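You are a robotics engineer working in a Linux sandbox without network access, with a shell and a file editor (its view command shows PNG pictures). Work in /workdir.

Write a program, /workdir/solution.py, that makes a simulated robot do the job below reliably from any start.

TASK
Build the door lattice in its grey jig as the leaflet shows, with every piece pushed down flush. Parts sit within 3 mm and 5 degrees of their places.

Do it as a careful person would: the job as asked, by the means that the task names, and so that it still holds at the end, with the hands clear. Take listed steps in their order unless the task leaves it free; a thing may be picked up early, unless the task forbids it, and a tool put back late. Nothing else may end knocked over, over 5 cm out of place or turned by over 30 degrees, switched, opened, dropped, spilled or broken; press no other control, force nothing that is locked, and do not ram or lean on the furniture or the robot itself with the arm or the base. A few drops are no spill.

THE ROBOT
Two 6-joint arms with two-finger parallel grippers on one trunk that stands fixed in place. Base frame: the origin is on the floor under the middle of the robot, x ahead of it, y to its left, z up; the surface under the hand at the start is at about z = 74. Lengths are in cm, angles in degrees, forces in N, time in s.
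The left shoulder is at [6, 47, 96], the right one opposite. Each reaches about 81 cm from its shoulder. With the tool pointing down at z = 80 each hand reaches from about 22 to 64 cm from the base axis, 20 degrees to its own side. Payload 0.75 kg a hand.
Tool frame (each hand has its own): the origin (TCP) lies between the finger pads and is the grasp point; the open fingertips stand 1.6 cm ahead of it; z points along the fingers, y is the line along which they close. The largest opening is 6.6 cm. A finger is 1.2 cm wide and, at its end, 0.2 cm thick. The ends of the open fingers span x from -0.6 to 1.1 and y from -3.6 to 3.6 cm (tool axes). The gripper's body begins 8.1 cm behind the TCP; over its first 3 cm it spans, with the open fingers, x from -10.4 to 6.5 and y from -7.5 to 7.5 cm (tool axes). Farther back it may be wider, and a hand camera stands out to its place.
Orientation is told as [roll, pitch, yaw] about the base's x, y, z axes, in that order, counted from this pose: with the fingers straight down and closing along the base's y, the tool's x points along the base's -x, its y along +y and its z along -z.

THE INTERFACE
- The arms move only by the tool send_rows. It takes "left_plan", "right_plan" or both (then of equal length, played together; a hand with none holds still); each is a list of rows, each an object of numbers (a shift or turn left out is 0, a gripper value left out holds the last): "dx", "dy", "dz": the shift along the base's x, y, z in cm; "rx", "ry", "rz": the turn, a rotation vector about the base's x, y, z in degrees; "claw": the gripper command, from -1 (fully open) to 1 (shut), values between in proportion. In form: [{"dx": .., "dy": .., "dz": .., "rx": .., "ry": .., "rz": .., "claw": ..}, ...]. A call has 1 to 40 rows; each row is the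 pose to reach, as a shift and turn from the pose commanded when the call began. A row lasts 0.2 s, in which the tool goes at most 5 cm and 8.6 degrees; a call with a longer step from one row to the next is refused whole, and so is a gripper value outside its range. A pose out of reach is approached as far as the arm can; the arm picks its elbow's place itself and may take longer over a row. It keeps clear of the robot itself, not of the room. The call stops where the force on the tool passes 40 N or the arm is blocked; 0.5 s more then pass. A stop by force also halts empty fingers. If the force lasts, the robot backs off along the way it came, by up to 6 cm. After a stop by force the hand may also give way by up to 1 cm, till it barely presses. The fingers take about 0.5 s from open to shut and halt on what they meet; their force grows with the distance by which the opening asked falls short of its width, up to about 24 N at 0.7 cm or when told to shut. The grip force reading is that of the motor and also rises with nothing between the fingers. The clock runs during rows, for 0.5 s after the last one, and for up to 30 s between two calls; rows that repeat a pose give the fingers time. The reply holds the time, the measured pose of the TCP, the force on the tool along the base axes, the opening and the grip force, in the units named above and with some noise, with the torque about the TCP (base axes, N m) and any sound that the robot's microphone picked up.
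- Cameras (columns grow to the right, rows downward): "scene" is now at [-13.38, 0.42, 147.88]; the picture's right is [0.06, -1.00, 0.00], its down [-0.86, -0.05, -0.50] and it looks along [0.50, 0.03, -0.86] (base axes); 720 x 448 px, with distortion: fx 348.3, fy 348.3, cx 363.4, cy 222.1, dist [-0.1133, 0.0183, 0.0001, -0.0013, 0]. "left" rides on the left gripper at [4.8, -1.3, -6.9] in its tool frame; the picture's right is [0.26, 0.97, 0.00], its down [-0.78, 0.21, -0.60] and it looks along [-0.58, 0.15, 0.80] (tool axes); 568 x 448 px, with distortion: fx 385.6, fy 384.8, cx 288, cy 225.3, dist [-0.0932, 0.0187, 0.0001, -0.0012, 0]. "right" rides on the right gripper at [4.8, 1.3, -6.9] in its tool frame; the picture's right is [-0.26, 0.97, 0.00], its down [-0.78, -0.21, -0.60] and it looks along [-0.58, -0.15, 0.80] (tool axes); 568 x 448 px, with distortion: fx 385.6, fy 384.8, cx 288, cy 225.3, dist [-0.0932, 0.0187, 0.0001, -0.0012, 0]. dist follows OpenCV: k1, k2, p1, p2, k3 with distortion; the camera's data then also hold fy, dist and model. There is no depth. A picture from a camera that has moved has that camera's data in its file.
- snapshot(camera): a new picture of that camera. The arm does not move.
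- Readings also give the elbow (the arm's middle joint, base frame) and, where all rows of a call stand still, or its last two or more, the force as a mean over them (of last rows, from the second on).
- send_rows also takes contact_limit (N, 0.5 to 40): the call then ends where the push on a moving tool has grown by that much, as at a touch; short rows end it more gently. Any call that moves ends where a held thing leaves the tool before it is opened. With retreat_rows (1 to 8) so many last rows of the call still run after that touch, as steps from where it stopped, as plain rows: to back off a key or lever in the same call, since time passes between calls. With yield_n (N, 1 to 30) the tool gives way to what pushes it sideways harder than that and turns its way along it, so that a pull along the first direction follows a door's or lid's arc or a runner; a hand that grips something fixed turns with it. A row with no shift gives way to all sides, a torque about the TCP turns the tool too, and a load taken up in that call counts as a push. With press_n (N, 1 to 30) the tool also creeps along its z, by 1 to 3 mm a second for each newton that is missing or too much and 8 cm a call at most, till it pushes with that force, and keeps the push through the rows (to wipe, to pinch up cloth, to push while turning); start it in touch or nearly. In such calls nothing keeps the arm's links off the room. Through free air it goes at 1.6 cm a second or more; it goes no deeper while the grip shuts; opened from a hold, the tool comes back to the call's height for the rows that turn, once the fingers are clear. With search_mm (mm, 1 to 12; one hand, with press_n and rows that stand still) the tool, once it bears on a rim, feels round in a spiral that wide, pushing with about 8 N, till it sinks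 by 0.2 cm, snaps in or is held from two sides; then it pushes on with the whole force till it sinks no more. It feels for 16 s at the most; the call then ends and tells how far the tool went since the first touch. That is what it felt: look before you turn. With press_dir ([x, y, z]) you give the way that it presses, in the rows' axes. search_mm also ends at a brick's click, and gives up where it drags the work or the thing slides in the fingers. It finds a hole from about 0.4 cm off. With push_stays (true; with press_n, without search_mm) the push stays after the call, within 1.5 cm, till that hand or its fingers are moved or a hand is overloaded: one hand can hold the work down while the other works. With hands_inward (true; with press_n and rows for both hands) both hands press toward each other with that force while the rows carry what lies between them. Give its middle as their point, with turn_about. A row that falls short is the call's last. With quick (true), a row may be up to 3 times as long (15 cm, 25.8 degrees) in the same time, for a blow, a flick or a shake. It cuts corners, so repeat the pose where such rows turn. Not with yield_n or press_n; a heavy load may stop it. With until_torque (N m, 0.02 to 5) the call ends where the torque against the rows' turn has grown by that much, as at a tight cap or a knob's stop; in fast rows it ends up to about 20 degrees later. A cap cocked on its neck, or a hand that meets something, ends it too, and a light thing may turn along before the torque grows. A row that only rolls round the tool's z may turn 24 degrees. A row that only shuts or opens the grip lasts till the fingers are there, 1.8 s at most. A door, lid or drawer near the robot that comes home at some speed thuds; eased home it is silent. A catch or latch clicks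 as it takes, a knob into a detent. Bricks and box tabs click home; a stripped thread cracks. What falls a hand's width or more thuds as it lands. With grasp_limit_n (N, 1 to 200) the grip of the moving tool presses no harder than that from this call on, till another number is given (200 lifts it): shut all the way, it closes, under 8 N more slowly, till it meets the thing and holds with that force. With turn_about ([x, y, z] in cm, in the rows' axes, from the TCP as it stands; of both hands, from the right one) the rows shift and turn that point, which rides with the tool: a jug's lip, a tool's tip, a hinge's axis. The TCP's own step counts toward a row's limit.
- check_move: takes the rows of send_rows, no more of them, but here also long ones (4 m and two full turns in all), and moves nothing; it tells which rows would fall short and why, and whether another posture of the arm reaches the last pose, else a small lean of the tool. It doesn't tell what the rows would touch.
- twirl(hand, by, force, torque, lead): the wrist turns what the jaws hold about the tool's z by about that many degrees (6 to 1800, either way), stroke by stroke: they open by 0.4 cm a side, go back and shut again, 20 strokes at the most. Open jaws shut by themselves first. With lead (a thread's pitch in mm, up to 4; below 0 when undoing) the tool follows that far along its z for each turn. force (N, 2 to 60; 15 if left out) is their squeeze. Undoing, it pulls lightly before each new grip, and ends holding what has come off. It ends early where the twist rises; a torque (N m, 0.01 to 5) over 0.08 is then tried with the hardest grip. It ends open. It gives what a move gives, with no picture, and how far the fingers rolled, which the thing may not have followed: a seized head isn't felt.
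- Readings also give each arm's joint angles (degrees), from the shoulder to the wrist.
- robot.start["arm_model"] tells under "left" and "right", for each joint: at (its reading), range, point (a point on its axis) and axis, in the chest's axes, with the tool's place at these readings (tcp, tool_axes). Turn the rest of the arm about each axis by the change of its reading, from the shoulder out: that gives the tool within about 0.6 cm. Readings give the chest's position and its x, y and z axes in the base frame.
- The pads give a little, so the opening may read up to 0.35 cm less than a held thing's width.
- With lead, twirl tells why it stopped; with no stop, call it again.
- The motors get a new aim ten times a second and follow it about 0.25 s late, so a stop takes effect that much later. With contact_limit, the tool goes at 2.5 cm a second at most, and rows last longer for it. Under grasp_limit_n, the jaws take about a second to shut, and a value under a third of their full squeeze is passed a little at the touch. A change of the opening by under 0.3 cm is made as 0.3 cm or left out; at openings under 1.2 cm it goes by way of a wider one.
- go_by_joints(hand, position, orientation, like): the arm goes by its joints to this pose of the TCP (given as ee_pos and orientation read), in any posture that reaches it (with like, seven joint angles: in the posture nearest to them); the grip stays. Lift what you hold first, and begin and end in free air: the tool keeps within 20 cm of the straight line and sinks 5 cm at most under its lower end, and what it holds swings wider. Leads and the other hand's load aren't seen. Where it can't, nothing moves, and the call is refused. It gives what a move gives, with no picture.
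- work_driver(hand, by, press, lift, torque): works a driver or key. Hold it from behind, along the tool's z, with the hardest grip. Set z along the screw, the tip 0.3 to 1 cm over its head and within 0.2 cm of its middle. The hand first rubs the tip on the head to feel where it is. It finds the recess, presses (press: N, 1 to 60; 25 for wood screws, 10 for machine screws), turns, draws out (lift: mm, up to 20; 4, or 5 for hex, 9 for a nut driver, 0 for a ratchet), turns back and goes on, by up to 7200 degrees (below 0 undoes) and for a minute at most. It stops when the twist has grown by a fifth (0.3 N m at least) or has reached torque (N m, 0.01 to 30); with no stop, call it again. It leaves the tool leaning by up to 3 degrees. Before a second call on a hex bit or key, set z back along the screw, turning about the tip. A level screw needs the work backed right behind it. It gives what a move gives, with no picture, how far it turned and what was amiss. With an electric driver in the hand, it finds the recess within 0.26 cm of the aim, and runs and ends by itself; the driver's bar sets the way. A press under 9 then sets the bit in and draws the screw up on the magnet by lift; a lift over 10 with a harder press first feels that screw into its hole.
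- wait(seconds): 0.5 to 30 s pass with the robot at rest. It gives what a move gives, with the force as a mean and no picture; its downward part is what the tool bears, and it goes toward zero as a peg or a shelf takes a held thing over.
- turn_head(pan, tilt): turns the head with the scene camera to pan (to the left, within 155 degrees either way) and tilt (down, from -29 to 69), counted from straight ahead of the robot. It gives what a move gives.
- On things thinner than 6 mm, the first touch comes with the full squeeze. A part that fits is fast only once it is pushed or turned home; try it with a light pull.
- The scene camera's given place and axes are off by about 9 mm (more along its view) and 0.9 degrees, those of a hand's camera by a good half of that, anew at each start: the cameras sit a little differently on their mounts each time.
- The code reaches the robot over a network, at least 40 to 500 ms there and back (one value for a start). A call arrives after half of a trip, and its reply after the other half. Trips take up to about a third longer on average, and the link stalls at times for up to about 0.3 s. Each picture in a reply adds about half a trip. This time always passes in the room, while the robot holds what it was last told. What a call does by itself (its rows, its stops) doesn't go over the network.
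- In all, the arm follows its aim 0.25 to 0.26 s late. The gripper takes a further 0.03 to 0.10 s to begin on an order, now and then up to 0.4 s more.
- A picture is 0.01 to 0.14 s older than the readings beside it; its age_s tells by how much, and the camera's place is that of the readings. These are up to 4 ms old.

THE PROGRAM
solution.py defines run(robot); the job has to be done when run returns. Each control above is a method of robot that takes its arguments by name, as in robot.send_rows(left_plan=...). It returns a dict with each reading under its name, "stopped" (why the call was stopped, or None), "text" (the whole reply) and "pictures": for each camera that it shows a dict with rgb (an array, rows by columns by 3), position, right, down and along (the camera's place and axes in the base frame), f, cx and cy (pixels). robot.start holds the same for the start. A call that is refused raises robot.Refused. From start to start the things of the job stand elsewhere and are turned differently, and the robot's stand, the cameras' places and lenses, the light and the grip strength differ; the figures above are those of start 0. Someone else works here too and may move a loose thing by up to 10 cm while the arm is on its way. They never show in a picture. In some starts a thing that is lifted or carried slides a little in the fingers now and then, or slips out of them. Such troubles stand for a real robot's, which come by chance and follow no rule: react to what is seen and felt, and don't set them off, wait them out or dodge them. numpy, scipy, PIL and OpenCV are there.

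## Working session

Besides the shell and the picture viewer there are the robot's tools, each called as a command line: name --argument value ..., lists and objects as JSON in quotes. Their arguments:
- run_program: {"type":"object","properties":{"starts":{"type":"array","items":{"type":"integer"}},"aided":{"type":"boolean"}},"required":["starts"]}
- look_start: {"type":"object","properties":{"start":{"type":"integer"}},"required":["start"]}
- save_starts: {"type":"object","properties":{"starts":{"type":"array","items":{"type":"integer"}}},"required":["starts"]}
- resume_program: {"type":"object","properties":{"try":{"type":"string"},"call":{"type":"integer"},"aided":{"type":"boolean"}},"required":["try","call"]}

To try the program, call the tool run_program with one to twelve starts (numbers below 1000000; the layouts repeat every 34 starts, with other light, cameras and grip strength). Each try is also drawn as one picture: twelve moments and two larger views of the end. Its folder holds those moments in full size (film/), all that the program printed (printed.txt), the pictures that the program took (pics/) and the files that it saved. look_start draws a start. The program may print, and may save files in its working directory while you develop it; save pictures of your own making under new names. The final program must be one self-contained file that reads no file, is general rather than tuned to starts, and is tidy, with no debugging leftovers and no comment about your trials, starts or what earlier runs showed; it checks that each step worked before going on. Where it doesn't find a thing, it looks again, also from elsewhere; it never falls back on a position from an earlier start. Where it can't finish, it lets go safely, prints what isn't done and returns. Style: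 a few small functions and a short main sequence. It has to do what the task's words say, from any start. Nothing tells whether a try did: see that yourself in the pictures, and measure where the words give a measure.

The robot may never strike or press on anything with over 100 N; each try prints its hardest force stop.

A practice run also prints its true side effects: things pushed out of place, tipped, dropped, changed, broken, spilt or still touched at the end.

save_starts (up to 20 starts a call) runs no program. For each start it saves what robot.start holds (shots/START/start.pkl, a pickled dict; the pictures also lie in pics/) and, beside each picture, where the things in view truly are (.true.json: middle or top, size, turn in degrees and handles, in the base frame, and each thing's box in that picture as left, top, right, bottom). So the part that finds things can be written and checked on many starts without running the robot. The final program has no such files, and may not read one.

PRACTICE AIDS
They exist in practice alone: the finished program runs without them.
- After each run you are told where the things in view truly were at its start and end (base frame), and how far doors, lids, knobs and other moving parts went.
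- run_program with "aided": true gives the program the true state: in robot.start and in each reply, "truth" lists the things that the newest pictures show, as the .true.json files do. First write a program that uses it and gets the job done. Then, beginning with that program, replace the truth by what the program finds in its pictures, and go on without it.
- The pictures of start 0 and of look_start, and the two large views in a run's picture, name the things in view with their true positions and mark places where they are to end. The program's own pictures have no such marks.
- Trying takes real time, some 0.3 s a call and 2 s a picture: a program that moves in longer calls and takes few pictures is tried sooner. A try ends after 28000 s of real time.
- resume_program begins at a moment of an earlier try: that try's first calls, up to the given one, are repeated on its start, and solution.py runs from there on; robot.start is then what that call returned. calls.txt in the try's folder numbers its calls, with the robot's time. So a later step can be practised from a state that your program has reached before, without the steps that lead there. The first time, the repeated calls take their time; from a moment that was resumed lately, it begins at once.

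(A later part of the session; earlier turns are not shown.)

```bash
cd /workdir && cat src/70_moves.py
```

```text
# ------------------------------------------------------------------------------------ handling a piece

PADS = pose(*TIP - (0, 0, 0.5))
SLIDE = np.array([0.3, 0.05, 0.3, 0.2, 3, 0.2])
KEEP_OFF = Shape('robot', [box(-2.3, 2.3, -3, 3, -3, 3)])


class Grip:
    """A piece in a hand, on its way to the goal of a leg."""

    def __init__(self, bench, piece, leg):
        self.bench, self.piece, self.arm, self.hold = bench, piece, leg.arm, leg.hold
        self.turn, self.goal, self.held = leg.turn, leg.goal, inv(leg.hold.tool)
        self.place, self.push, self.aim_off = {}, dict(ahead=0, left=0, down=0), np.zeros(3)

    def backed(self, tool, by):
        """A pose of the tool, drawn back from the side on which it holds the piece."""
        return pose(*by * (tool @ self.held @ self.hold.side)[:3, 2]) @ tool

    def thread(self, grasp):
        """Leads a finger into the lap, as the hand's camera shows it, on the slant of its back; gives the grasp."""
        arm, piece = self.arm, self.piece
        arm.rest()
        view = arm.snapshot()
        at, share = locate([view], self.bench.things(piece), piece.shape, [piece.at], piece.spread(0.2, 0.12, 0.12))
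        print('    thread', piece.name, round(share, 2), six(inv(piece.at) @ at), six(at))  # DEBUG
        keep(piece.name, [view], self.bench.things(piece) + [(piece.shape, at)])  # DEBUG
        outward = (grasp @ self.held)[:3, 0]
        if share > 0.55:
            grasp = pose(*outward * (outward @ (at - piece.at)[:3, 3])) @ grasp
        entry = pose(*0.05 * outward) @ grasp
        arm.settle(self.backed(entry, 1.1), (0.25, 0.08, 0.2), tries=7)
        arm.move(self.backed(entry, 0.45), pose(*0.15 * outward) @ grasp, pace=0.15)
        print('      threaded', six(inv(arm.tool()) @ grasp), arm.opening)  # DEBUG
        return grasp

    def close(self, source):
        """Closes the fingers on the piece."""
        arm, hold = self.arm, self.hold
        grasp = source @ self.turn @ hold.tool
        arm.move(arm.above(4), self.backed(grasp, max(CARRY_LEVEL + 1 - source[2, 3], 4)), self.backed(grasp, 2),
                 opening=hold.span + hold.gap)
        arm.settle(self.backed(grasp, 1.3), 0.2)
        if hold.is_tight:
            grasp = self.thread(grasp)
        else:
            arm.move(grasp, pace=0.2)
        arm.grip(0, rows=5, grasp_limit_n=200)
        self.held = pose(*six(inv(arm.tool()) @ grasp) * [1, 0, 1, 0, 1, 0]) @ self.held
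        print('      gripped', arm.opening, six(inv(arm.tool()) @ grasp))  # DEBUG
        self.check()

    def lift(self):
        """Lifts the piece clear of what it lies on."""
        arm, piece, helper = self.arm, self.piece, self.bench.other(self.arm)
        self.follow()
        if piece.may_bind() and hold_down(helper, arm, piece):
            arm.move(raised(arm.tool(), max(2.2 - piece.at[2, 3], 1)), pace=0.3)
            helper.move(helper.tool() @ pose(z=-6), pace=0.7)
            self.bench.park(helper)
        elif piece.at[2, 3] < CARRY_LEVEL - 1:
            arm.move(raised(arm.tool(), 1), pace=0.3)
        self.follow()

    def holds_it(self):
        return -0.3 < self.arm.opening - self.hold.span < 0.15

    def check(self):
        if not self.holds_it():
            raise Trouble(f'{self.piece.name} is not in the fingers')

    def bring(self):
        """Carries the piece above its goal; gives whether the hand could set it there as it now holds it."""
        self.lift()
        arm, above = self.arm, raised(self.goal, CARRY_LEVEL - self.goal[2, 3]) @ inv(self.held)
        extra = 0 if norm(change(arm.tool(), above)[:2]) < 1.5 else 3 if self.piece.is_bar else 1
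        rise = max(CARRY_LEVEL + extra - (arm.tool() @ self.held)[2, 3], 0)
        arm.move(raised(arm.tool(), rise), raised(above, extra), above)
        if not self.sight() and self.piece.is_bar:
            return False
        tool = raised(self.goal, 0.8) @ inv(self.held)
        return room(arm, pose(*0.25 * arm.inward(tool)) @ tool) > -0.5

    def sight(self):
        """Sees with both cameras how the piece lies in the fingers, between which it may slide and pivot."""
        bench, piece = self.bench, self.piece
        self.check()
        across = self.goal[:3, 0] if piece.kind == 'strip' and not self.hold.in_lap else None
        bench.watch(bench.other(self.arm), self.goal[:3, 3] + (0, 0, 1.5), 33, across)
        self.follow()
        views = [bench.look(arm, piece) for arm in (bench.other(self.arm), self.arm)]
        self.check()
        pads, between = views[1].at @ inv(self.arm.camera) @ PADS, inv(PADS) @ self.held
        at, share = max((locate(views, bench.things(piece), piece.shape.moved(between), [pads], SLIDE * k)
                         for k in (1, 3)), key=lambda fit: fit[1])
        seen = share > (0.52 if piece.is_bar else 0.4)
        print('    sight', piece.name, round(share, 2), six(inv(pads) @ at), six(at @ between))  # DEBUG
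        keep(piece.name, views, bench.things(piece) + [(piece.shape, at @ between)])  # DEBUG
        if seen:
            self.held = inv(self.arm.tool()) @ at @ between
            self.follow()
        return seen

    def follow(self):
        self.piece.at = self.arm.tool() @ self.held

    def tool(self):
        side = self.hold.side
        return pose(*self.aim_off) @ self.goal @ side @ askew(self.piece, **self.place) @ inv(self.held @ side)

    def is_last(self):
        return norm((self.goal - self.piece.place)[:3, 3]) < 0.01

    def miss(self):
        """The pose of the piece, as six numbers, seen from its goal."""
        return six(inv(self.goal) @ self.arm.tool() @ self.held)

    def is_astride(self):
        """Whether it holds the piece on the lattice, so near to its place that it need not be lifted."""
        limits = (0.7, 0.7, 2.2, 20, 10, 3) if self.piece.is_bar else (0.5, 0.5, 2.2, 12, 12, 6)
        return not self.piece.is_lower_bar and self.is_last() and (np.abs(self.miss()) < limits).all()

    def height(self):
        """How far the piece stands above its goal, at the fingers."""
        spot = inv(self.held) @ pose(*TIP)
        return (self.arm.tool() @ self.held @ spot - self.goal @ spot)[2, 3]

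    def force(self):
        return self.goal[:3, :3] @ [self.push['ahead'], self.push['left'], -self.push['down']]

    def hover(self, **place):
        self.place, self.push, self.aim_off = place, dict(ahead=0, left=0, down=0), np.zeros(3)
        self.aim_off = self.arm.settle(self.tool(), 0.15) * (1, 1, 0)

    def go(self, pace=0.15, **steps):
        """Steers the piece through places near its goal, and with pushes (N); gives its height."""
        way, forces = [], []
        for values in np.broadcast(*steps.values(), [0]):
            start, force = self.tool(), self.force()
            for name, value in zip(steps, values):
                (self.push if name in self.push else self.place)[name] = value
            rows = self.arm.path(start, self.tool(), pace, 1 + norm(self.force() - force) / 3)
            way += rows
            forces += list(np.linspace(force, self.force(), len(rows) + 1)[1:])
        self.arm.send(self.arm.led(way, forces))
        print('      go', *[f'{k}={np.array(v).round(2)}' for k, v in steps.items()], '->', six(inv(self.goal) @ self.arm.tool() @ self.held), round(self.height(), 2))  # DEBUG
        return self.height()

    def work_down(self, level, press):
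        """Pushes the piece down to a level; where it sticks, it is rubbed to and fro ever harder."""
        size, strokes = 0, np.array([[1, -1, 0, 0, 0], [0, 0, 1, -1, 0]])
        for _ in range(5):
            before = self.height()
            if before < level:
                break
            self.go(up=max(before - 0.15, -0.1), down=press)
            if size:
                rub = min(0.5 * (size + 1), 2.2) * strokes
                self.go(along=0.2 * strokes[0], aside=0.2 * strokes[1], ahead=rub[0], left=rub[1], pace=0.1)
            size += self.height() > before - 0.1

    def centre(self):
        """Slides a bar sideways, with as much push as it takes, till it stands over the laps below."""
        for _ in range(7):
            if abs(self.miss()[1]) < 0.12:
                break
            self.go(up=self.height() - 0.15, down=3, left=self.push['left'] - 1.3 * np.sign(self.miss()[1]))
        self.ease()

    def push_in(self):
        """Pushes a bar halfway home while the fingers still keep it from rolling."""
        for press in (3, 7, 12, 17, 22):
            if self.go(up=self.height() - 0.2, down=press) < 0.85:
                break
        self.ease()

    def ease(self):
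        self.go(up=self.height() - 0.1, ahead=0, left=0, down=0)

    def loosen(self):
        self.arm.grip(self.hold.span + 0.22)

    def shake_down(self):
        """Pushes the loose bar from side to side between the fingers, so that it drops where it fits."""
        self.go(up=0.3 - carry(self.goal @ inv(self.held), TIP)[2] + 0.48 * abs(self.hold.tool[2, 0]),
                aside=[0, 0.4, -0.4, 0.35, -0.35, 0], swing=[0, 0, 0, 0.2, 0.2, 0], pace=0.18)

    def let_go(self):
        self.arm.grip(self.hold.span + (0.2 if self.hold.is_tight else 0.5))
        self.arm.move(self.backed(self.arm.tool(), 2.5), pace=0.4)


def set_down(grip):
    grip.bring()
    grip.hover(up=0.4)
    grip.go(up=-0.15, pace=0.1)
    grip.piece.at = grip.goal


def seat_lower_bar(grip):
    """The left end drops in first; the bar is pushed home against it, and the other end follows."""
    left = np.sign(grip.goal[1, 0])
    grip.hover(along=-0.25 * left, up=1.2)
    grip.loosen()
    grip.shake_down()
    grip.arm.grip(0, rows=5, grasp_limit_n=5)
    grip.go(along=[0.4 * left, 0.1 * left])
    grip.loosen()
    grip.shake_down()


def seat_far_bar(grip):
    """Held by one end, the bar feels for the far pocket first, then for the near one."""
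    grip.hover(along=0.3, up=1.5, tilt=-0.2)
    grip.go(up=1.4, swing=[0, 0.7, -0.7, 0.4, 0], tilt=[-0.9, -1.0, -1.2, -1.4, -1.4], pace=0.05)
    grip.go(along=-0.35, up=1.3, tilt=-1.3)
    for _ in range(4):
        if grip.go(up=0.3, tilt=-0.3, aside=[0, 0.6, -0.6, 0], swing=[0, -0.6, 0.6, 0]) < 0.25:
            break


def seat_upper_bar(grip):
    """The laps feel for those of the lower bars. To try anew the bar is barely lifted, as these may cling to it."""
    grip.hover(up=min(grip.height() + 0.3, 1.9))
    grip.work_down(1.35, press=3)
    grip.centre()


def seat_in_cell(grip):
    """Lowered level into its cell, the piece is rubbed till it sinks into the mouth of its joints."""
    grip.hover(up=np.clip(grip.height() + 0.6, 1.3, 2.0))
    grip.go(up=1.05, pace=0.1)
    grip.work_down(1.3, press=2)
    grip.ease()


def insert(grip):
    """Brings a piece into its joints; gives whether it may be let go there."""
    piece = grip.piece
    for _ in range(3):
        if not (grip.is_astride() or grip.bring()):
            break
        if piece.is_lower_bar:
            (seat_far_bar if grip.hold.in_lap else seat_lower_bar)(grip)
            piece.at = grip.goal
            return True
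        (seat_upper_bar if piece.is_bar else seat_in_cell)(grip)
        grip.sight()
        if piece.has_entered():
            if piece.is_bar:
                grip.push_in()
            return True
    return piece.is_bar and grip.is_astride()


def put_aside(grip):
    """Sets a piece that has shifted in the fingers down on the mat, to be taken anew."""
    grip.arm.recover()
    grip.bench.park(grip.bench.other(grip.arm))
    goals = stopovers(grip.piece, grip.hold.roll, range(0, 360, 45))
    grip.goal = min(goals, key=lambda goal: effort(grip.arm, goal @ inv(grip.held)))
    set_down(grip)


def hand_over(giver):
    """The other hand takes a fallen piece from its next side, a quarter turn nearer to upright; gives its grip."""
    bench, piece = giver.bench, giver.piece
    giver.bring()
    busy = piece.at @ pose(carry(inv(giver.held), TIP)[0])
    leg = cheapest(piece, onward_legs(bench, [bench.other(giver.arm)], piece, next_roll(giver.hold.roll), piece.at,
                                      [(KEEP_OFF, busy)]))
    if not leg:
        raise Trouble(f'the other hand does not reach {piece.name}')
    taker = Grip(bench, piece, leg)
    try:
        taker.close(piece.at)
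    except Trouble:
        taker.let_go()
        raise
    giver.let_go()
    bench.park(giver.arm)
    return taker


def carry_piece(bench, piece):
    """Takes a piece one leg nearer to its place."""
    roll = piece.roll()
    leg = cheapest(piece, meeting_legs(bench, piece, roll) if roll else
                   onward_legs(bench, bench.arms, piece, 0, piece.untwisted(), bench.things(piece)))
    if not leg:
        return shove(bench, piece)
    if not bench.confirm(piece, leg.arm) or piece.roll() != roll:
        return
    grip, placed = Grip(bench, piece, leg), False
    try:
        grip.close(piece.untwisted())
        checkpoint(piece.name + ' held', bench, grip)  # DEBUG
        if roll:
            grip = hand_over(grip)
        if not grip.is_last():
            set_down(grip)
        elif insert(grip):
            placed = True
        else:
            put_aside(grip)
    except Trouble:
        grip.follow()
        if not grip.holds_it() or piece.may_bind():
            raise
        put_aside(grip)
    grip.let_go()
    if placed:
        bench.inspect(piece)


# ------------------------------------------------------------------------------------ pushing flush

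def pointers(arms, spot, yaws, best_yaw=0):
    """The arms and tool poses that press on a spot with the lowest edge of the fingertips, the most upright first."""
    ways = []
    for arm in arms:
        for lean in (0, 10, 15, 20, 25, 30, 35, 40, 44):
            for yaw in yaws:
                tool = hand_pose(spot, yaw, lean) @ pose(x=-0.48 * (lean > 0))
                least = min(room(arm, tool), room(arm, raised(tool, 2)))
                if least > 1.5:
                    ways.append((lean / 10 + 8 / least + abs((yaw - best_yaw + 90) % 180 - 90) / 200, arm, tool))
    return [way[1:] for way in sorted(ways, key=lambda way: way[0])]


def shoves(piece):
    """Spots behind the ends of a piece, each with a way along the jig's walls that leads out to the free mat."""
    middle, half = piece.at[:3, 3], piece.thickness() / 2
    for end in sorted(carry(piece.at, piece.ends), key=lambda end: -end[0]):
        back = pose(*end, rz=np.clip(90 * np.round(heading(end - middle) / 90), -90, 90))
        ahead = -back[:3, 0]
        out = 18 - 6 * ahead[0] - (2 * middle - end) @ ahead if np.abs(middle[:2]).max() > 13 else 0
        ups, asides = np.linspace(0.1 - half, half - 0.15, 3), (0, 0.5, -0.5, 0.9, -0.9)
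        for length, up, aside in product((max(out, 5), 4), ups, asides):
            yield carry(back, (0.7 + half, aside, up)), length * ahead


def shove_paths(bench, piece):
    """Arms, and ways for their fingertips, that would meet the piece from behind and nothing else."""
    itself, others = [(piece.shape, piece.at)], bench.things(piece)
    for spot, way in shoves(piece):
        for arm, tool in pointers(bench.arms, spot, range(-90, 91, 30), heading(way) + 90)[:50]:
            steps = [pose(*share * way) @ tool for share in np.linspace(0, 1, int(norm(way)) + 2)]
            if (not clashes(itself, tool, 0) and any(clashes(itself, step, 0, -0.12) for step in steps[1:4]) and
                    all(room(arm, step) > 0 and not clashes(others, step, 0, 0.2) for step in steps)):
                yield arm, tool, way


def shove(bench, piece):
    """Where the fingers cannot get round a piece, their tips shove it to a better spot."""
    arm, tool, way = next(islice(shove_paths(bench, piece), piece.tried.count('shove'), None), (None,) * 3)
    if arm is None:
        raise Trouble(f'no hand reaches {piece.name}')
    piece.tried.append('shove')
    print(piece.name, arm.side, 'drag', carry(tool, TIP), way, six(tool @ DOWN)[3:], 0)  # DEBUG
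    bench.park(bench.other(arm))
    arm.move(arm.above(4), raised(tool, 6), raised(tool, 3), opening=0)
    arm.settle(raised(tool, 2.3), 0.12)
    arm.move(raised(tool, 0.9), pace=0.2)
    print('      dragging', change(raised(tool, 0.9), arm.tool()))  # DEBUG
    if change(tool, arm.tool())[2] > 1.3:
        raise Trouble(f'the fingers do not get behind {piece.name}')
    arm.move(tool, pace=0.2)
    arm.send(arm.led(arm.path(tool, pose(*way) @ tool, 0.4)), contact_limit=20)
    print('      dragged', change(pose(*way) @ tool, arm.tool()))  # DEBUG
    arm.move(pose(*-0.5 * unit(way)) @ raised(arm.tool(), 3), pace=0.5)
    piece.at, piece.lost = pose(*way - unit(way)) @ piece.at, True


def press(arm, tool, opening, height, most):
    """Comes down with the fingertips on a piece of some height, and pushes ever harder toward a pose."""
    arm.move(arm.above(4), raised(tool, 3.3), opening=opening)
    arm.settle(raised(tool, height + 0.5), 0.12)
    for force in (2, 9, 16, most, most):
        way = arm.path(arm.tool(), raised(tool, max(height - 0.2, 0)), 0.15, 4)
        pushed = np.linalg.lstsq(arm.levers(way[-1]), arm.strain / SOFTNESS, rcond=None)[0]
        arm.send(arm.led(way, np.linspace(pushed, (0, 0, -force), len(way))))
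        *stray, height = change(tool, arm.tool())[:3]
        print('      press', force, (arm.tool() - tool)[:3, 3])  # DEBUG
        if force > 15 and height < 0.08 or force > 5 and norm(stray) > 0.35:
            break


def hold_down(helper, arm, piece):
    """Bears on a lower bar, as near to the middle as the other hand leaves room; gives whether it does."""
    busy = arm.body() + [(PALM, raised(arm.tool(), 3)), (piece.shape, piece.at)]
    points = np.linspace(*np.r_[PALM.edges, FINGER_SHADE.edges].transpose(1, 0, 2), 9).reshape(-1, 3)
    for x, y in sorted(product((-INNER, INNER, -OUTER), (1.5, 5, 8)), key=norm):
        for _, tool in pointers([helper], (x, y * helper.sign, FLOOR + HEIGHT), range(-90, 91, 15)):
            if not any(inside(busy, carry(raised(tool, up), points), 1.8).any() for up in (0, 3.3)):
                print('   hold down', helper.side, x, y, six(tool @ DOWN)[3:])  # DEBUG
                press(helper, tool, 0, 0.1, 16)
                return True
    print('   hold down: no room')  # DEBUG
    return False


def line_up(bench):
    """Nudges the lower bars to the left ends of their pockets, so that their laps stand in line."""
    bench.park(bench.arms[0])
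    for bar in bench.pieces[:4]:
        for arm, tool in pointers(bench.arms[1:], (bar.place[0, 3], -12.7, 0.3), (0, 15, 30))[:1]:
            if not clashes(bench.things()[len(BENCH):], tool, 0):
                arm.move(arm.above(3), raised(tool, 3), opening=0)
                arm.settle(tool, 0.12)
                arm.move(pose(y=1.1) @ tool, pace=0.15)
                print('   nudged', arm.tip())  # DEBUG
                arm.move(tool, raised(tool, 3), pace=0.3)


def push(bench, piece, spot, most):
    """One push on a spot of the piece's top, or as near to it as a hand can reach."""
    both_tips = piece.is_ring and not spot.any()
    for share in (1,) if piece.is_ring else (1, 0.92, 0.85, 0.65, 0.45):
        top = share * spot + (0, 0, HEIGHT / 2)
        flush = carry(piece.place, top)
        for arm, tool in pointers(bench.arms, flush, (-45, 45) if both_tips else range(-90, 91, 15)):
            print('   push', piece.name, arm.side, top, six(tool @ DOWN)[3:], most)  # DEBUG
            bench.park(bench.other(arm))
            press(arm, tool, 4.2 * both_tips, max(carry(piece.aligned(), top)[2] - flush[2], 0.1), most)
            return arm.move(raised(tool, 3), pace=0.5)


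def push_spots(piece):
    """Where to push next, as the piece then sits: first in the middle, then where it is highest or sticks."""
    def highest(out):
        return out * unit(piece.ends[piece.misfit()[1].argmax()])

    if np.ptp(piece.misfit()[1]) < 0.4:
        yield highest(0.8 if piece.kind == 'strip' and piece.laps_up else 0)
    if piece.is_upper_bar:
        joint = highest(OUTER)
        yield from (joint, -joint, 0 * joint)
    for _ in range(5):
        yield highest(INNER if piece.is_upper_bar else OUTER if piece.is_bar else 2.2)


def push_home(bench, piece):
    """Pushes, ever harder, and looks in turn; gives False if the piece does not give way."""
    for turn, spot in enumerate(push_spots(piece)):
        push(bench, piece, spot, min(26 + 2 * turn, 32))
        bench.inspect(piece)
        if piece.lost or piece.is_flush() or not piece.has_entered():
            return True
    return False
```

```bash
cd /workdir && cat src/80_main.py src/40_survey.py
```

```text
# ------------------------------------------------------------------------------------ the job

ATTEMPTS = 12


def mend(bench, piece):
    """Pushes a piece down again if it has risen, and puts it back if it has gone; gives whether it had to."""
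    print('RISEN', piece.name, piece.misfit())  # DEBUG
    bench.inspect(piece)
    amiss = piece.lost or not piece.is_flush()
    if amiss and not piece.lost:
        push_home(bench, piece)
    if piece.lost:
        install(bench, piece)
    return amiss


def look_over(bench, pieces):
    """Looks over pieces that were put in, and sees to those that no longer show flush; gives whether all were."""
    views = bench.views(bench.pieces[0], np.zeros(3), 38)
    doubtful = [piece for piece in pieces if not (
        bench.measure(piece, views, [piece.at, raised(piece.at, 0.45)], piece.spread(0.05, 0.05, 0.2), 0.55) and
        piece.is_flush(0.2))]
    return sum(mend(bench, piece) for piece in doubtful) == 0


def install(bench, piece):
    """Does whatever the piece needs next, as the pictures show it, till it sits flush."""
    jammed = False
    for attempt in range(ATTEMPTS):
        try:
            if attempt in (4, 8):
                look_over(bench, bench.pieces[:bench.pieces.index(piece)])
            if piece.lost:
                bench.find(piece)
            if piece.is_flush(0.28 if jammed else 0.17):
                return
            if piece.has_entered() and not jammed:
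                jammed = not push_home(bench, piece)
            else:
                jammed = False
                if piece is bench.pieces[4]:
                    line_up(bench)
                carry_piece(bench, piece)
        except Trouble as trouble:
            print(f'{piece.name}: {trouble}')
            piece.lost = True
            bench.clear()
    raise Trouble(f'{piece.name} does not go in')


def build(bench):
    try:
        for piece in bench.pieces:
            install(bench, piece)
            checkpoint(piece.name + ' done', bench)  # DEBUG
        for _ in range(3):
            with suppress(Trouble):
                if look_over(bench, bench.pieces):
                    break
            bench.clear()
    finally:
        bench.clear()


def run(robot):
    bench = Bench(robot)
    try:
        bench.survey()
        build(bench)
    except Trouble as trouble:
        print(f'Stopped: {trouble}.')
    left = [piece.name for piece in bench.pieces if piece.lost or not piece.is_flush(0.28)]
    print(f'Not flush in the jig: {", ".join(left)}.' if left else 'All pieces sit flush in the jig.')


# ------------------------------------------------------------------------------------ finding the bench

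def find_jig(view, things):
    """The jig's pose in the base frame, from a picture of the scene camera; None if it does not show."""
    grid, table = 0.25, 74.0
    xs, ys = np.arange(15, 105, grid), np.arange(-70, 75, grid)
    top = view.from_above(xs, ys, table + 1.5)
    brightness = top.sum(2) + 1
    wood = np.clip(12 * (top[..., 0] - top[..., 2]) / brightness, -1, 1) * (brightness > 150)
    offsets = np.stack(np.meshgrid(np.arange(-24, 24, grid), np.arange(-36, 50, grid), [0], indexing='ij'), -1)[:, :, 0]
    best = []
    for yaw in np.arange(-15, 15.1, 1.5):
        x, y, _ = np.moveaxis(carry(pose(rz=-yaw), offsets), -1, 0)
        pattern = sum(weight * ((x > x0 - m) & (x < x1 + m) & (y > y0 - m) & (y < y1 + m))
                      for x0, x1, y0, y1 in TRAYS for weight, m in ((2, 0), (-1, 2.5)))
        _, score, _, (column, row) = cv2.minMaxLoc(cv2.matchTemplate(wood, pattern.astype(np.float32), cv2.TM_CCORR))
        best.append((score, xs[row] + 24, ys[column] + 36, yaw))
    _, x, y, yaw = max(best)
    view.at = inv(pose(x, y, table - TABLE, rz=yaw)) @ view.read
    search_camera(view, things, [1, 1, 1.5, 0.3, 0.3, 1], blur=3)
    if fit_camera(view, things, (2,) * 6, (3, 2, 2)) < 0.5:
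        return None
    jig, view.at = six(view.read @ inv(view.at)), view.read
    return view.slid(pose(*jig[:3], rz=jig[5]), table - TABLE)


def find_fingers(arm):
    """Finds where the hand's camera sits, from the fingertips in its picture."""
    backdrop = (Shape('jig', [box(-200, 200, -200, 200, 20, 21)]), np.eye(4))
    for opening in (FULL_OPENING, 5.5, 4.5, 6.0):
        arm.grip(opening)
        view = arm.snapshot()
        view.at, view.shades = arm.given_camera, fingers(np.eye(4), arm.opening, FINGER_ROOT)
        things = fingers(np.eye(4), arm.opening, FINGER_POINT) + [backdrop]
        for spread, blur in ((0.7, 25), (0.25, 6)):
            search_camera(view, things, [spread] * 3 + [0.01] * 3, blur)
        if fit_camera(view, things, [0.5] * 3 + [0.15] * 3, (16, 10, 6, 3, 2, 2)) > 0.74:
            arm.camera = view.at
            return arm.grip(FULL_OPENING)
    raise Trouble(f'the {arm.side} camera does not show its fingers')


SURVEY = [((-8, 8, 14), -35, 10, 0), ((-8, 4, 9), -10, 15, -10), ((2, 6, 7), -40, 38, 0), ((-2, 10, 7), -90, 25, 15),
          ((-6, 2, 6), 0, 35, 0), ((-9, 8, 6), -70, 0, 0), ((-14, 14, 8), -20, 0, 0), ((-12, 24, 9), -50, 15, 0)]


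def calibrate(arm, things):
    """Looks at the jig from a round of poses, and learns from that where the hand truly is."""
    for (x, y, z), yaw, lean, cross in SURVEY:
        arm.move(hand_pose((x, y * arm.sign, z), yaw * arm.sign, lean, cross * arm.sign))
        if arm.camera is arm.given_camera:
            find_fingers(arm)
        view = arm.snapshot()
        doubt = 0.5 ** len(arm.sightings)
        if doubt > 0.1:
            search_camera(view, things, np.array([1.6] * 3 + [3.0] * 3) * doubt, max(12 * doubt, 4))
        share = fit_camera(view, things, (1,) * 3 + (2,) * 3, (5, 3, 2))
        print('  cal', arm.side, round(share, 2))  # DEBUG
        if share > 0.55:
            arm.learn(view)
    if len(arm.sightings) < 5:
        raise Trouble(f'the {arm.side} camera does not show the jig')
```

```bash
cd /workdir && cat dev/e19.py; ls runs | tail -20; for r in runs/054*; do echo $r; cat $r/printed.txt | head -60; done; cat dev/e12.py; cat dev/mk.py
```

```text
def main(robot):
    b = Bench(robot); b.survey(); a = b.arms[1]
    def show(tag): say(tag, a.aim[1:3], 'd', (a.q - a.aim)[1:3], 'z %.2f' % a.tip()[2], MOV[-1]['r']['right_wrist_force'][::2])
    for lean in (34,):
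        g = min((hand_pose((x, -49, -1.2), -3, lean) for x in np.arange(15, 30, 0.05)), key=lambda g: abs(a.joints(g)[1] - 69.9))
        say('lean', lean, g[:3, 3], a.model[:3])
        a.move(raised(g, 6), raised(g, 3), opening=6.4)
        for rep in range(3):
            try:
                a.recover(); a.move(raised(g, 3.5)); a.settle(raised(g, 2.2), 0.2); show('settled')
                if rep == 0:
                    for z in np.arange(1.9, -0.3, -0.3):
                        a.move(raised(g, z), pace=0.15); show(f'{z - 1.2:.1f}')
                else:
                    a.move(g, pace=0.2); show('one go'); a.rest(); show('rest')
            except Trouble as t: show(str(t))
        a.recover()
    b.clear()
051_start118
051_start73
051_start75
051_start77
051_start83
052_start103
052_start106
052_start109
052_start112
052_start113
052_start115
052_start120
052_start121
052_start73
052_start83
053_start106
053_start73
054_start109
054_start73
054_start83
runs/054_start109
lean 34 [ 19.8  -48.97   0.29] [1.61 0.04 0.34]
settled [66.56 35.65] d [0.55 0.49] z 1.23 [-3.0, 3.8]
0.7 [67.06 34.84] d [0.61 1.7 ] z 0.38 [9.2, -0.8]
0.4 [67.37 34.79] d [0.28 1.83] z 0.38 [-6.3, 2.3]
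0.1 [67.7  34.73] d [0.58 1.29] z 0.04 [-16.8, 2.3]
-0.2 [68.02 34.65] d [0.38 1.3 ] z -0.04 [-10.1, 3.7]
-0.5 [68.36 34.56] d [0.81 0.57] z -0.35 [2.1, 1.6]
-0.8 [68.7 35.2] d [0.92 0.02] z -1.00 [-1.8, 2.2]
-1.1 [69.05 35.08] d [0.54 0.42] z -1.04 [1.2, 3.3]
-1.4 [69.41 34.2 ] d [0.4  1.38] z -1.36 [-17.7, 3.7]
settled [67.   34.72] d [1.04 0.63] z 0.62 [7.4, 0.7]
one go [69.17 34.29] d [ 1.31 -0.34] z -1.25 [-5.3, 2.8]
rest [69.17 34.29] d [ 1.3  -0.27] z -1.25 [-1.8, 1.4]
settled [66.75 34.88] d [0.65 0.88] z 1.13 [-18.4, 3.0]
one go [69.17 34.29] d [0.63 0.99] z -1.07 [-12.8, 2.2]
rest [69.17 34.29] d [0.65 0.99] z -1.09 [-5.3, 2.3]
runs/054_start73
lean 34 [ 21.05 -48.97   0.29] [-1.27 -0.23  0.19]
settled [66.79 34.64] d [0.84 0.45] z 1.07 [-10.2, 2.1]
0.7 [67.1  35.34] d [0.71 0.01] z 0.79 [-0.8, 3.3]
0.4 [67.41 35.29] d [ 0.72 -0.1 ] z 0.50 [-3.7, 3.8]
0.1 [67.74 35.22] d [ 0.49 -0.22] z 0.53 [-7.3, 4.6]
-0.2 [68.07 35.13] d [0.05 0.14] z 0.54 [-15.5, 5.9]
-0.5 [68.41 34.85] d [-0.26  0.76] z 0.45 [-15.5, 7.1]
-0.8 [68.75 34.19] d [-0.58  1.15] z 0.75 [-13.7, 6.4]
-1.1 [69.11 34.06] d [-0.92  0.75] z 1.05 [-9.5, 8.3]
the right arm was stopped [67.98 34.84] d [0. 0.] z 1.29 [1.8, 1.3]
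settled [66.57 34.92] d [0.56 1.38] z 1.02 [-17.8, 3.0]
one go [69.22 34.02] d [-1.18  0.97] z 1.13 [-33.7, 9.6]
rest [69.22 34.02] d [-1.15  0.88] z 1.15 [-33.0, 10.3]
settled [66.73 34.72] d [1.21 0.03] z 0.94 [-18.5, 2.0]
one go [69.22 34.66] d [-1.23  1.03] z 0.67 [-37.1, 10.6]
rest [69.22 34.66] d [-1.22  0.95] z 0.70 [-36.4, 10.2]
runs/054_start83
lean 34 [ 19.6  -48.97   0.29] [-1.23 -0.38  0.49]
settled [66.91 34.88] d [0.37 1.51] z 1.09 [-11.7, 2.9]
0.7 [67.19 34.8 ] d [0.44 1.61] z 0.61 [-19.1, 3.0]
0.4 [67.51 34.74] d [1.06 0.31] z 0.29 [-13.0, 2.4]
0.1 [66.14 35.41] d [ 2.35 -0.14] z 0.32 [6.5, -3.3]
-0.2 [68.16 35.33] d [0.48 0.39] z -0.04 [3.1, 2.4]
-0.5 [68.5  34.49] d [0.41 0.93] z -0.12 [-9.7, 2.4]
-0.8 [68.85 34.38] d [ 1.14 -0.38] z -0.52 [-5.6, 2.1]
-1.1 [67.51 35.  ] d [ 2.47 -0.92] z -0.57 [14.5, -2.7]
-1.4 [67.03 36.59] d [2.37 0.77] z -1.68 [15.5, -5.4]
settled [66.88 34.84] d [0.69 0.84] z 1.02 [-16.9, 2.9]
one go [69.32 34.21] d [0.82 0.39] z -0.99 [-5.0, 2.7]
rest [69.32 34.21] d [0.86 0.37] z -1.00 [-2.2, 2.8]
settled [66.64 36.06] d [0.62 0.55] z 0.90 [-8.1, 2.2]
one go [69.32 34.21] d [0.8  0.26] z -0.93 [-6.0, 2.5]
rest [69.32 34.21] d [0.86 0.17] z -0.94 [-6.3, 2.9]
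def main(robot):
    job(robot)
    say(DBG[-1], 'calls', Spy.n, 'stops', sum('STOP' in l or 'SAYS' in l for l in DBG), [l for l in DBG if l.startswith(('RISEN', 'Stopped')) or ': ' in l[:10]])
# mk.py experiment [run point]
import sys,glob,pickle,base64,zlib,py_compile
state=None
for run,point in zip(sys.argv[2::2],sys.argv[3::2]):
    L=pickle.load(open('/workdir/runs/'+run+'/log.pkl','rb')); raw=L[5][point]; n=pickle.loads(raw)['n']
    r=[m for m in L[1] if m['n']<=n][-1]['r']
    state=(state or [])+[(r['left_ee_pos']+r['right_ee_pos'],base64.b64encode(zlib.compress(raw)).decode())]; print('resume',run,'call',n)
s=''.join(open(f).read() for f in sorted(glob.glob('/workdir/src/[1-8]*.py')))+open('/workdir/dev/hook.py').read()+f'STATE = {state!r}\n'+open(sys.argv[1]).read()
open('/workdir/solution.py','w').write(s); py_compile.compile('/workdir/solution.py',doraise=True)
```

```bash
cd /workdir && cat dev/t15.py; cat dev/k3.py; cat dev/k8.py; cat dev/k10.py; cat src/20_vision.py
```

```text
exec(open('/workdir/dev/util.py').read())
L=load('052_start73'); S=pickle.loads(L[5]['ring 2 done']); a=Arm.__new__(Arm); vars(a).update(S['arms'][1]); print(a.model)
p=kit()[18]; p.at=pose(21.86,-36.44,-1.34,0,0,22.69)
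for h in holds(p,0):
    if h.key==(0,0.0,-1.3,90,34):
        for t in p.turns:
            g=p.at@t@h.tool
            if room(a,g)>-5 and slack(a.joints(g))>-5:
                print('grasp',six(g@DOWN),a.joints(g),room(a,g))
                for q in a.path(raised(g,1.3),g,0.2): print('  ',q,a.read_tool(q)[:3,3],a.tool(q)[:3,3])
                a.q=a.joints(raised(g,1.3)); d,f=droop_and_friction(a.q); a.aim=a.q-d+f*[0,1,1,0,0,0]; a.strain=np.zeros(6)
                for q in a.led(a.path(raised(g,1.3),g,0.2)): print(' aim',q,a.read_tool(q)[:3,3])
print(L[3]['arm_model']['right']['range'])
# k3.py run piece [max lines] : the story of one piece
import sys,re
sys.path.insert(0,'/workdir/dev')
import numpy as np
from scipy.spatial.transform import Rotation as R
L=open(f'/workdir/runs/{sys.argv[1]}/dbg.txt').read().split('\n'); name=sys.argv[2]; N=int(sys.argv[3]) if len(sys.argv)>3 else 30
def P(s):
    v=np.array(s.split(),float); M=R.from_rotvec(v[3:],degrees=True).as_matrix()
    return f'({v[0]:.1f},{v[1]:.1f},{v[2]:.2f} y{np.degrees(np.arctan2(M[1,0],M[0,0])):.0f} p{np.degrees(np.arcsin(M[2,0])):.0f} r{np.degrees(np.arctan2(M[2,1],M[2,2])):.0f})'
on=False; out=[]; 
for i,l in enumerate(L):
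    if re.match(name+' (left|right)',l) or (not on and (l.startswith('    measure '+name) or l.startswith('    seek '+name))): on=True
    if on and (l.startswith('POINT '+name+' done') or l.startswith('GAVE UP')): break
    if not on: continue
    b=re.findall(r'\[([^\]]*)\]',l)
    if re.match(name+' (left|right) drag',l): out.append('DRAG '+l.split()[2][0]+' '+re.sub(' +',' ',' | '.join(b)))
    elif re.match(name+' (left|right)',l): out.append(l[len(name)+1:].split('[')[0]+'->'+','.join(b[0].split()[:2])+' c'+l.split()[-1]+':')
    elif not out: out.append('')
    if l.startswith('    measure') or l.startswith('    sight'): out[-1]+=f' {l.split()[0][0].upper()}{L[i+1].split()[1]} {l.split()[3]}{P(b[1])}'
    elif l.startswith('      drag'): out[-1]+=' d'+re.sub(' +',' ',' '.join(b[0].split()[:3]))
    elif l.startswith('    thread'): out[-1]+=' TH'+l.split()[3]+' '+' '.join(b[0].split()[:3])
    elif l.startswith('    seek'): out[-1]+=' k'+l.split()[5]
    elif l.startswith('DROP'): out[-1]+=' DROP'+P(b[0])
    elif l.startswith('      gripped'): out[-1]+=' g'+l.split()[1]
    elif l.startswith('   push'): out[-1]+=' P'
    elif 'STOP' in l or 'SAYS' in l: out[-1]+=' !!'+l.strip()[:110]
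    elif l.startswith(name+':'): out[-1]+=' T:'+l.split(': ')[1][-22:]
print('==',*sys.argv[1:3]); print('\n'.join(o[:520] for o in out[:N]))
# per piece: legs / seat attempts / pushes
import re,glob,sys,collections
names=[f'bar {i}' for i in range(1,9)]+[f'strip {i}' for i in range(1,9)]+[f'ring {i}' for i in range(1,5)]
print(' '*8,' '.join(f'{n[0]+n[-1]:6}' for n in names))
for f in sorted(glob.glob('/workdir/runs/0*/dbg.txt')):
    r=f.split('/')[-2]
    if int(r[:3]) not in map(int,sys.argv[1:]): continue
    C=collections.defaultdict(lambda:[0,0,0]); cur=None; lastgo=False
    for l in open(f):
        m=re.match(r'((bar|strip|ring) \d) (left|right)',l)
        if m: cur=m[1]; C[cur][0]+=1
        if l.startswith('    sight'): lastgo=False
        if l.startswith('      go') and not lastgo and 'up=-0.15 ->' not in l: C[cur][1]+=1; lastgo=True
        m=re.match(r'   push ((bar|strip|ring) \d)',l)
        if m: C[m[1]][2]+=1
    print(f'{r.replace("start",""):8}',' '.join(f"{'.'.join(map(str,C[n])):6}" for n in names))
# first look at a strip or ring after letting go, and what the pushes made of it
import glob,re,sys,numpy as np
exec(open('/workdir/dev/util.py').read())
P={p.name:p for p in kit()}; rows=[]
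for f in sorted(glob.glob('/workdir/runs/0[345]*/dbg.txt')):
    if int(f.split('/')[-2][:3])<int(sys.argv[1]): continue
    cur=None; last=None; free=True
    for l in open(f):
        m=re.match(r'    (measure|sight) ((?:strip|ring) \d) ([\d.]+) .*\[([^\]]*)\]$',l.rstrip())
        if m:
            p=P[m[2]]; p.at=pose(*map(float,m[4].split())); off=six(inv(p.place)@p.aligned()); st,h=p.misfit()
            last=(m[1],m[2],float(m[3]),off,st,h)
            if cur and m[1]=='measure' and m[2]==cur['name']: cur['after'].append(last)
            if m[1]=='sight': cur=None; free=True
        elif l.startswith(('   push strip','   push ring')) and free and last:
            cur=dict(run=f.split('/')[-2],name=last[1],first=last,after=[],n=0); rows.append(cur); free=False
        if l.startswith('   push') and cur: cur['n']+=1
        if l.startswith('POINT') or re.match(r'(strip|ring) \d (left|right)',l): cur=None; free=True
print(len(rows))
for r in sorted(rows,key=lambda r:-r['first'][5].max()):
    _,n,s,off,st,h=r['first']
    if not r['after']: continue
    e=r['after'][-1]; ok=e[5].max()<0.2
    if h.max()>float(sys.argv[2]) or not ok: print(r['run'],n,'off',off[:2],'stray %.2f'%st,'h',h,'->',r['n'],'OK' if ok else ('BAD',e[5],round(e[4],2)))


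# ------------------------------------------------------------------------------------ seeing

UNSEEN = 0.25
HUE_BOOST = 3.0 * np.eye(3) - 2.0 / 3


class View:
    """A picture, with the pose that the robot reads for its camera and the pose found for it."""

    def __init__(self, picture):
        self.rgb = picture['rgb']
        self.image = cv2.GaussianBlur(self.rgb.astype(np.float32), (0, 0), 0.7)
        self.focus = np.array([picture['f'], picture.get('fy', picture['f'])], float)
        self.centre = np.array([picture['cx'], picture['cy']], float)
        self.dist = np.array(picture.get('dist', np.zeros(5)), float)
        self.read = frame(np.c_[picture['right'], picture['down'], picture['along']], picture['position'])
        self.at = self.read
        self.shades = []

    def pixels(self, points):
        """Pixels of points that are given in the camera's frame."""
        depth = np.maximum(points[..., 2], 1e-2)
        x, y = points[..., 0] / depth, points[..., 1] / depth
        k1, k2, p1, p2, _ = self.dist
        r2 = np.minimum(x * x + y * y, 2.5)
        radial = 1 + r2 * (k1 + k2 * r2)
        return np.stack([x * radial + 2 * p1 * x * y + p2 * (r2 + 2 * x * x),
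                         y * radial + 2 * p2 * x * y + p1 * (r2 + 2 * y * y)], -1) * self.focus + self.centre

    def rays(self, step):
        """The rays (x, y, 1) of every so many pixels."""
        uv = np.stack(np.meshgrid(*(np.arange(0.0, size, step) for size in self.rgb.shape[1::-1])), -1)
        matrix = np.r_[np.c_[np.diag(self.focus), self.centre], [[0, 0, 1]]]
        return cv2.convertPointsToHomogeneous(cv2.undistortPoints(uv.reshape(-1, 1, 2), matrix, self.dist))[:, 0]

    def slid(self, at, level):
        """A pose, slid along the line of sight to another level."""
        sight = (at - self.at)[:3, 3]
        return pose(*sight * (level - at[2, 3]) / sight[2]) @ at

    def from_above(self, xs, ys, z):
        """The picture as it falls on a level grid; black where the camera does not see it."""
        x, y = np.meshgrid(xs, ys, indexing='ij')
        uv = self.pixels(carry(inv(self.at), np.stack([x, y, np.full_like(x, z)], -1))).astype(np.float32)
        return cv2.remap(self.image, uv, None, cv2.INTER_LINEAR)


def lookup(image, uv):
    return cv2.remap(image, uv.astype(np.float32), None, cv2.INTER_LINEAR, borderMode=cv2.BORDER_REPLICATE)


def cast(things, camera, rays):
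    """For rays (x, y, 1) in the camera's frame: the depth, the expected colour and the thing they meet."""
    depth, colour, owner = np.full(len(rays), 1e4), np.zeros((len(rays), 3)), np.full(len(rays), -1)
    for index, (shape, at) in enumerate(things):
        local = inv(camera) @ at
        eye = inv(local)[:3, 3]
        for block, (normals, offsets) in zip(shape.blocks, shape.planes):
            corners = carry(local, block).reshape(-1, 3)
            near = np.arange(len(rays) if corners[:, 2].max() > 0 else 0)
            if corners[:, 2].min() > 0.1:
                flat = corners[:, :2] / corners[:, 2:]
                (x0, y0), (x1, y1) = flat.min(0), flat.max(0)
                near = np.flatnonzero((rays[:, 0] > x0) & (rays[:, 0] < x1) & (rays[:, 1] > y0) & (rays[:, 1] < y1))
            if not len(near):
                continue
            slope = rays[near] @ local[:3, :3] @ normals.T + 1e-12
            reach = (offsets - normals @ eye) / slope
            entry = np.where(slope < 0, reach, -1e9)
            enter, leave = entry.max(1), np.where(slope > 0, reach, 1e9).min(1)
            hit = (enter > 0) & (enter < leave) & (enter < depth[near])
            light = 0.5 + 0.5 * np.clip(normals @ at[2, :3], -0.5, 1)
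            depth[near[hit]], owner[near[hit]] = enter[hit], index
            colour[near[hit]] = shape.colour * light[entry.argmax(1)[hit], None]
    return depth, colour, owner


def edge_points(view, shape, at, spacing):
    """Points along the edges of a shape that fall inside the picture, and the edges' directions."""
    local = inv(view.at) @ at
    start, run = shape.edges[:, 0], shape.edges[:, 1] - shape.edges[:, 0]
    distance = np.maximum(norm(carry(local, start + run / 2), axis=1), 8)
    counts = np.clip(np.round(norm(run, axis=1) / distance * view.focus[0] / spacing), 1, 150).astype(int)
    counts[norm(run, axis=1) > 80] = 0
    edge = np.repeat(np.arange(len(run)), counts)
    share = (np.arange(len(edge)) - np.repeat(np.cumsum(counts) - counts, counts) + 0.5) / counts[edge]
    points = start[edge] + run[edge] * share[:, None]
    seen = carry(local, points)
    uv = view.pixels(seen)
    inside = ((seen[:, 2] > 1) & (norm(seen[:, :2], axis=1) < 1.4 * seen[:, 2]) &
              (uv > 4).all(1) & (uv < np.array(view.rgb.shape[1::-1]) - 5).all(1))
    return points[inside], seen[inside], unit(run[edge[inside]]) @ local[:3, :3].T


class Outline:
    """The points on the edges of things that should show in a view, and the colour step across each."""

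    def __init__(self, view, things, wanted=None, spacing=5.0):
        wanted = range(len(things)) if wanted is None else wanted
        parts = [edge_points(view, *things[i], spacing) for i in wanted]
        owner = np.repeat(wanted, [len(part[0]) for part in parts])
        points, seen, along = (np.concatenate(column) for column in zip(*parts))
        across = np.cross(unit(seen), along)
        side = unit(across) * norm(seen, axis=1, keepdims=True) / view.focus[0]
        rays = np.concatenate([seen + step * side for step in (-2, -0.05, 0.05, 2, -4, 4)])
        depth, colour, met = cast(things + view.shades, view.at, rays / rays[:, 2:])
        depth, colour, met = depth.reshape(6, -1), colour.reshape(6, -1, 3), met.reshape(6, -1)
        front, size = np.where(depth[1] < depth[2], met[1], met[2]), norm(colour[2] - colour[1], axis=1)
        shows = ((np.abs(np.minimum(depth[1], depth[2]) - seen[:, 2]) < 0.04) & (front == owner) &
                 (met[:4] < len(things)).all(0) & (norm(across, axis=1) > 0.15))
        stands_out = ((size > 25) & (norm(colour[[0, 3]] - colour[1:3], axis=2) < 1).all(0) &
                      (norm(colour[4:] - colour[1:3], axis=2) < 2 * size).all(0))
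        good = shows & stands_out
        self.view, self.owner, self.points = view, owner[good], points[good]
        self.step = unit((colour[2] - colour[1])[good] @ HUE_BOOST) @ HUE_BOOST
        self.uv = view.pixels(seen[good])
        tangent = unit(view.pixels(seen[good] + 0.01 * along[good]) - self.uv)
        normal = tangent[:, ::-1] * [1, -1]
        self.normal = normal * np.sign(((view.pixels(seen[good] + side[good]) - self.uv) * normal).sum(1))[:, None]
        self.world = np.zeros_like(self.points)
        for i in wanted:
            self.world[self.owner == i] = carry(things[i][1], self.points[self.owner == i])

    def match(self, reach):
        """Looks across each point, up to reach pixels, for the expected colour step."""
        self.found, self.weight = self.uv, np.zeros(len(self.uv))
        if not len(self.uv):
            return self
        offsets = np.arange(-reach - 1, reach + 1.01, 0.5)
        line = self.uv[:, None] + offsets[:, None] * self.normal[:, None]
        tangent = (self.normal[:, ::-1] * [1, -1])[:, None]
        profile = sum(lookup(self.view.image, line + k * tangent) for k in (-1, 0, 1)) / 3
        rise = ((profile[:, 2:] - profile[:, :-2]) * self.step[:, None]).sum(2)
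        offsets = offsets[1:-1]
        best = (rise * np.exp(-0.5 * (offsets / (reach + 0.5)) ** 2))[:, 1:-1].argmax(1) + 1
        before, peak, after = (rise[np.arange(len(rise)), best + k] for k in (-1, 0, 1))
        fine = 0.5 * (before - after) / np.minimum(before - 2 * peak + after, -1e-6)
        self.found = self.uv + (offsets[best] + 0.5 * np.clip(fine, -1, 1))[:, None] * self.normal
        self.weight = np.where((peak > 6) & (np.abs(fine) < 1), np.minimum(peak / 25, 1), 0)
        return self

    def misses(self, seen):
        """By how many pixels points in the camera's frame miss the edges that were found."""
        return ((self.view.pixels(seen) - self.found) * self.normal).sum(1)

    def hits(self):
        return (self.weight > 0) & (np.abs(((self.uv - self.found) * self.normal).sum(1)) < 1.0)

    def contrast(self, uv, blur):
        """How well the picture bears out the colour steps, for many sets of pixels at once."""
        image = cv2.GaussianBlur(self.view.image, (0, 0), blur)
        gap = 1.2 * blur * self.normal
        rise = ((lookup(image, uv + gap) - lookup(image, uv - gap)) * self.step).sum(-1)
        return np.tanh(rise / 50).sum(-1)


def scatter(points, steps):
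    """Copies of the points, each copy moved by one row of steps."""
    turns = Rotation.from_rotvec(steps[:, 3:], degrees=True).as_matrix()
    return points @ turns.transpose(0, 2, 1) + steps[:, None, :3]


def evolve(score, spread, rounds=6, crowd=1500):
    """The step of six numbers that scores best, by random search in a narrowing cloud."""
    random = np.random.default_rng(0)
    spread = np.array(spread, float)
    steps = random.normal(size=(crowd, 6)) * spread
    steps[0] = 0
    for k in range(rounds):
        elite = steps[np.argsort(-score(steps, 0.7 ** k))[:crowd // 40]]
        offspring = np.repeat(elite, 19, 0)
        steps = np.r_[elite, offspring + random.normal(size=offspring.shape) * spread * 0.3 * 0.62 ** k]
    return elite[0]


def search_camera(view, things, spread, blur=6.0):
    """Moves the view's camera, from far off, to where the things fit the picture best."""
    outline = Outline(view, things, spacing=18)
    seen = carry(inv(view.at), outline.world)
    step = evolve(lambda steps, k: outline.contrast(view.pixels(scatter(seen, steps)), max(blur * k, 1)), spread)
    view.at = view.at @ inv(pose(*step))


def solve(residuals, spread, so_far, scale):
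    """Robust Gauss-Newton steps, with each unknown held near -so_far by its spread."""
    x = np.zeros(len(spread))
    r = residuals(x)
    J = np.stack([(residuals(x + 1e-3 * e) - r) / 1e-3 for e in np.eye(len(x))], 1)
    hold = (0.5 / spread) ** 2
    for _ in range(8):
        weight = 1 / (1 + ((r + J @ x) / scale) ** 2)
        x = -np.linalg.solve(J.T @ (J * weight[:, None]) + np.diag(hold), J.T @ (weight * r) + hold * so_far)
    return x


def fit_camera(view, things, spread=(0.1,) * 3 + (0.2,) * 3, reaches=(4, 2)):
    """Refines the view's camera on the edges of the things; gives the share of them that it finds."""
    so_far = np.zeros(6)
    for reach in reaches:
        outline = Outline(view, things).match(reach)
        seen = carry(inv(view.at), outline.world)
        step = solve(lambda x: outline.weight * outline.misses(carry(pose(*x), seen)),
                     np.array(spread), so_far, max(reach / 5, 0.4))
        view.at, so_far = view.at @ inv(pose(*step)), so_far + step
    hits = (outline.weight > 0) & (np.abs(outline.misses(carry(pose(*step), seen))) < 0.7)
    return hits.sum() / max(len(hits), 100)


def search_shape(views, things, shape, at, spread, blur=0.25):
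    """The pose, within about spread of the given one, at which a shape fits the pictures best."""
    outlines = [Outline(view, things + [(shape, at)], [len(things)], spacing=8) for view in views]
    outlines = [outline for outline in outlines if len(outline.uv)]

    def score(steps, k):
        total = -((steps / spread) ** 2).sum(1)
        for o in outlines:
            local = inv(o.view.at) @ at
            size = o.view.focus[0] / max(norm(local[:3, 3]), 8)
            total += o.contrast(o.view.pixels(carry(local, scatter(o.points, steps))), max(blur * size * k, 0.8))
        return total

    return at @ pose(*evolve(score, spread))


def fit_shape(views, things, shape, at, spread=(0.3,) * 3 + (3.0,) * 3, reaches=(6, 3, 2)):
    """Refines the pose of a shape on its edges; gives it with the share of them that it finds."""
    so_far = np.zeros(6)
    for reach in reaches:
        outlines = [Outline(view, things + [(shape, at)], [len(things)], 3).match(reach) for view in views]

        def misses(x):
            return np.concatenate([o.misses(carry(inv(o.view.at) @ at @ pose(*x), o.points)) for o in outlines])

        weight = np.concatenate([o.weight for o in outlines])
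        step = solve(lambda x: weight * misses(x), np.array(spread) / 3, so_far, max(reach / 5, 0.5))
        hits = (weight > 0) & (np.abs(misses(step)) < 1.0)
        at, so_far = at @ pose(*step), so_far + step
    return at, hits.sum() / max(len(hits), 40)


def locate(views, things, shape, guesses, spread, possible=lambda at: True):
    """The best possible fit of a shape near any of the guessed poses, and the share of its edges that show there."""
    fits = []
    for at in guesses:
        for scale in (1, 0.4) if max(spread[:3]) > 0.45 else (1,):
            at = search_shape(views, things, shape, at, scale * np.array(spread), 0.6 * scale * max(spread[:3]))
        at, share = fit_shape(views, things, shape, at, spread, (3, 2, 2))
        fits.append((at, share * possible(at)))
    return max(fits, key=lambda fit: fit[1])


def tints(colours):
    """Colours as a brightness and two hues, in units that just tell the things here apart."""
    r, g, b = np.moveaxis(np.log(colours + 8), -1, 0)
    return np.stack([(r + g + b) / 1.5, (r - g) / 0.1, (g - b) / 0.1], -1)


def evidence(view, things, kind):
    """A map at half size of where a view shows the colour of a kind of piece, though no known thing has it there."""
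    def unlike(colour):
        return np.min([norm(seen - tints(np.multiply(colour, light)), axis=2) for light in (0.3, 0.5, 0.75, 1)], 0)

    rays, seen = view.rays(2), tints(view.image[::2, ::2])
    depth, expected, owner = cast(things + view.shades, view.at, rays)
    x, y, _ = carry(view.at, rays * depth[:, None]).T
    on_mat = (x > -33) & (x < (35 if kind == 'ring' else 14.5)) & (y > -59) & (y < 44)
    known, expected = ((owner < len(things)) & on_mat).reshape(seen.shape[:2]), tints(expected).reshape(seen.shape)
    seen -= np.median((seen - expected)[known], 0) if known.any() else 0
    rivals = [norm(seen - np.roll(expected, (i, j), (0, 1)), axis=2) for i in (-1, 0, 1) for j in (-1, 0, 1)]
    rivals.append(unlike(COLOUR['strip' if kind == 'ring' else 'ring']))
    found = np.clip(np.min(rivals, 0) - unlike(COLOUR[kind]), 0, 1).astype(np.float32)
    return np.where(known, cv2.morphologyEx(found, cv2.MORPH_OPEN, np.ones((2, 2))), np.float32(UNSEEN))


def search_colour(views, maps, points, at, spread):
    """The pose, within about spread of the given one, at which most of the points fall on evidence; and their share."""
    def score(steps, k):
        total = -0.003 * ((steps / spread) ** 2).sum(1)
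        for view, found in zip(views, maps):
            uv = view.pixels(carry(inv(view.at) @ at, scatter(points, steps))).astype(np.float32) / 2
            blurred = cv2.GaussianBlur(found, (0, 0), max(5 * k, 1.5))
            total += cv2.remap(blurred, uv, None, cv2.INTER_LINEAR, borderValue=UNSEEN).mean(1)
        return total / len(views)

    step = evolve(score, spread, rounds=10, crowd=16000)
    return at @ pose(*step), score(step[None], 0)[0]
```

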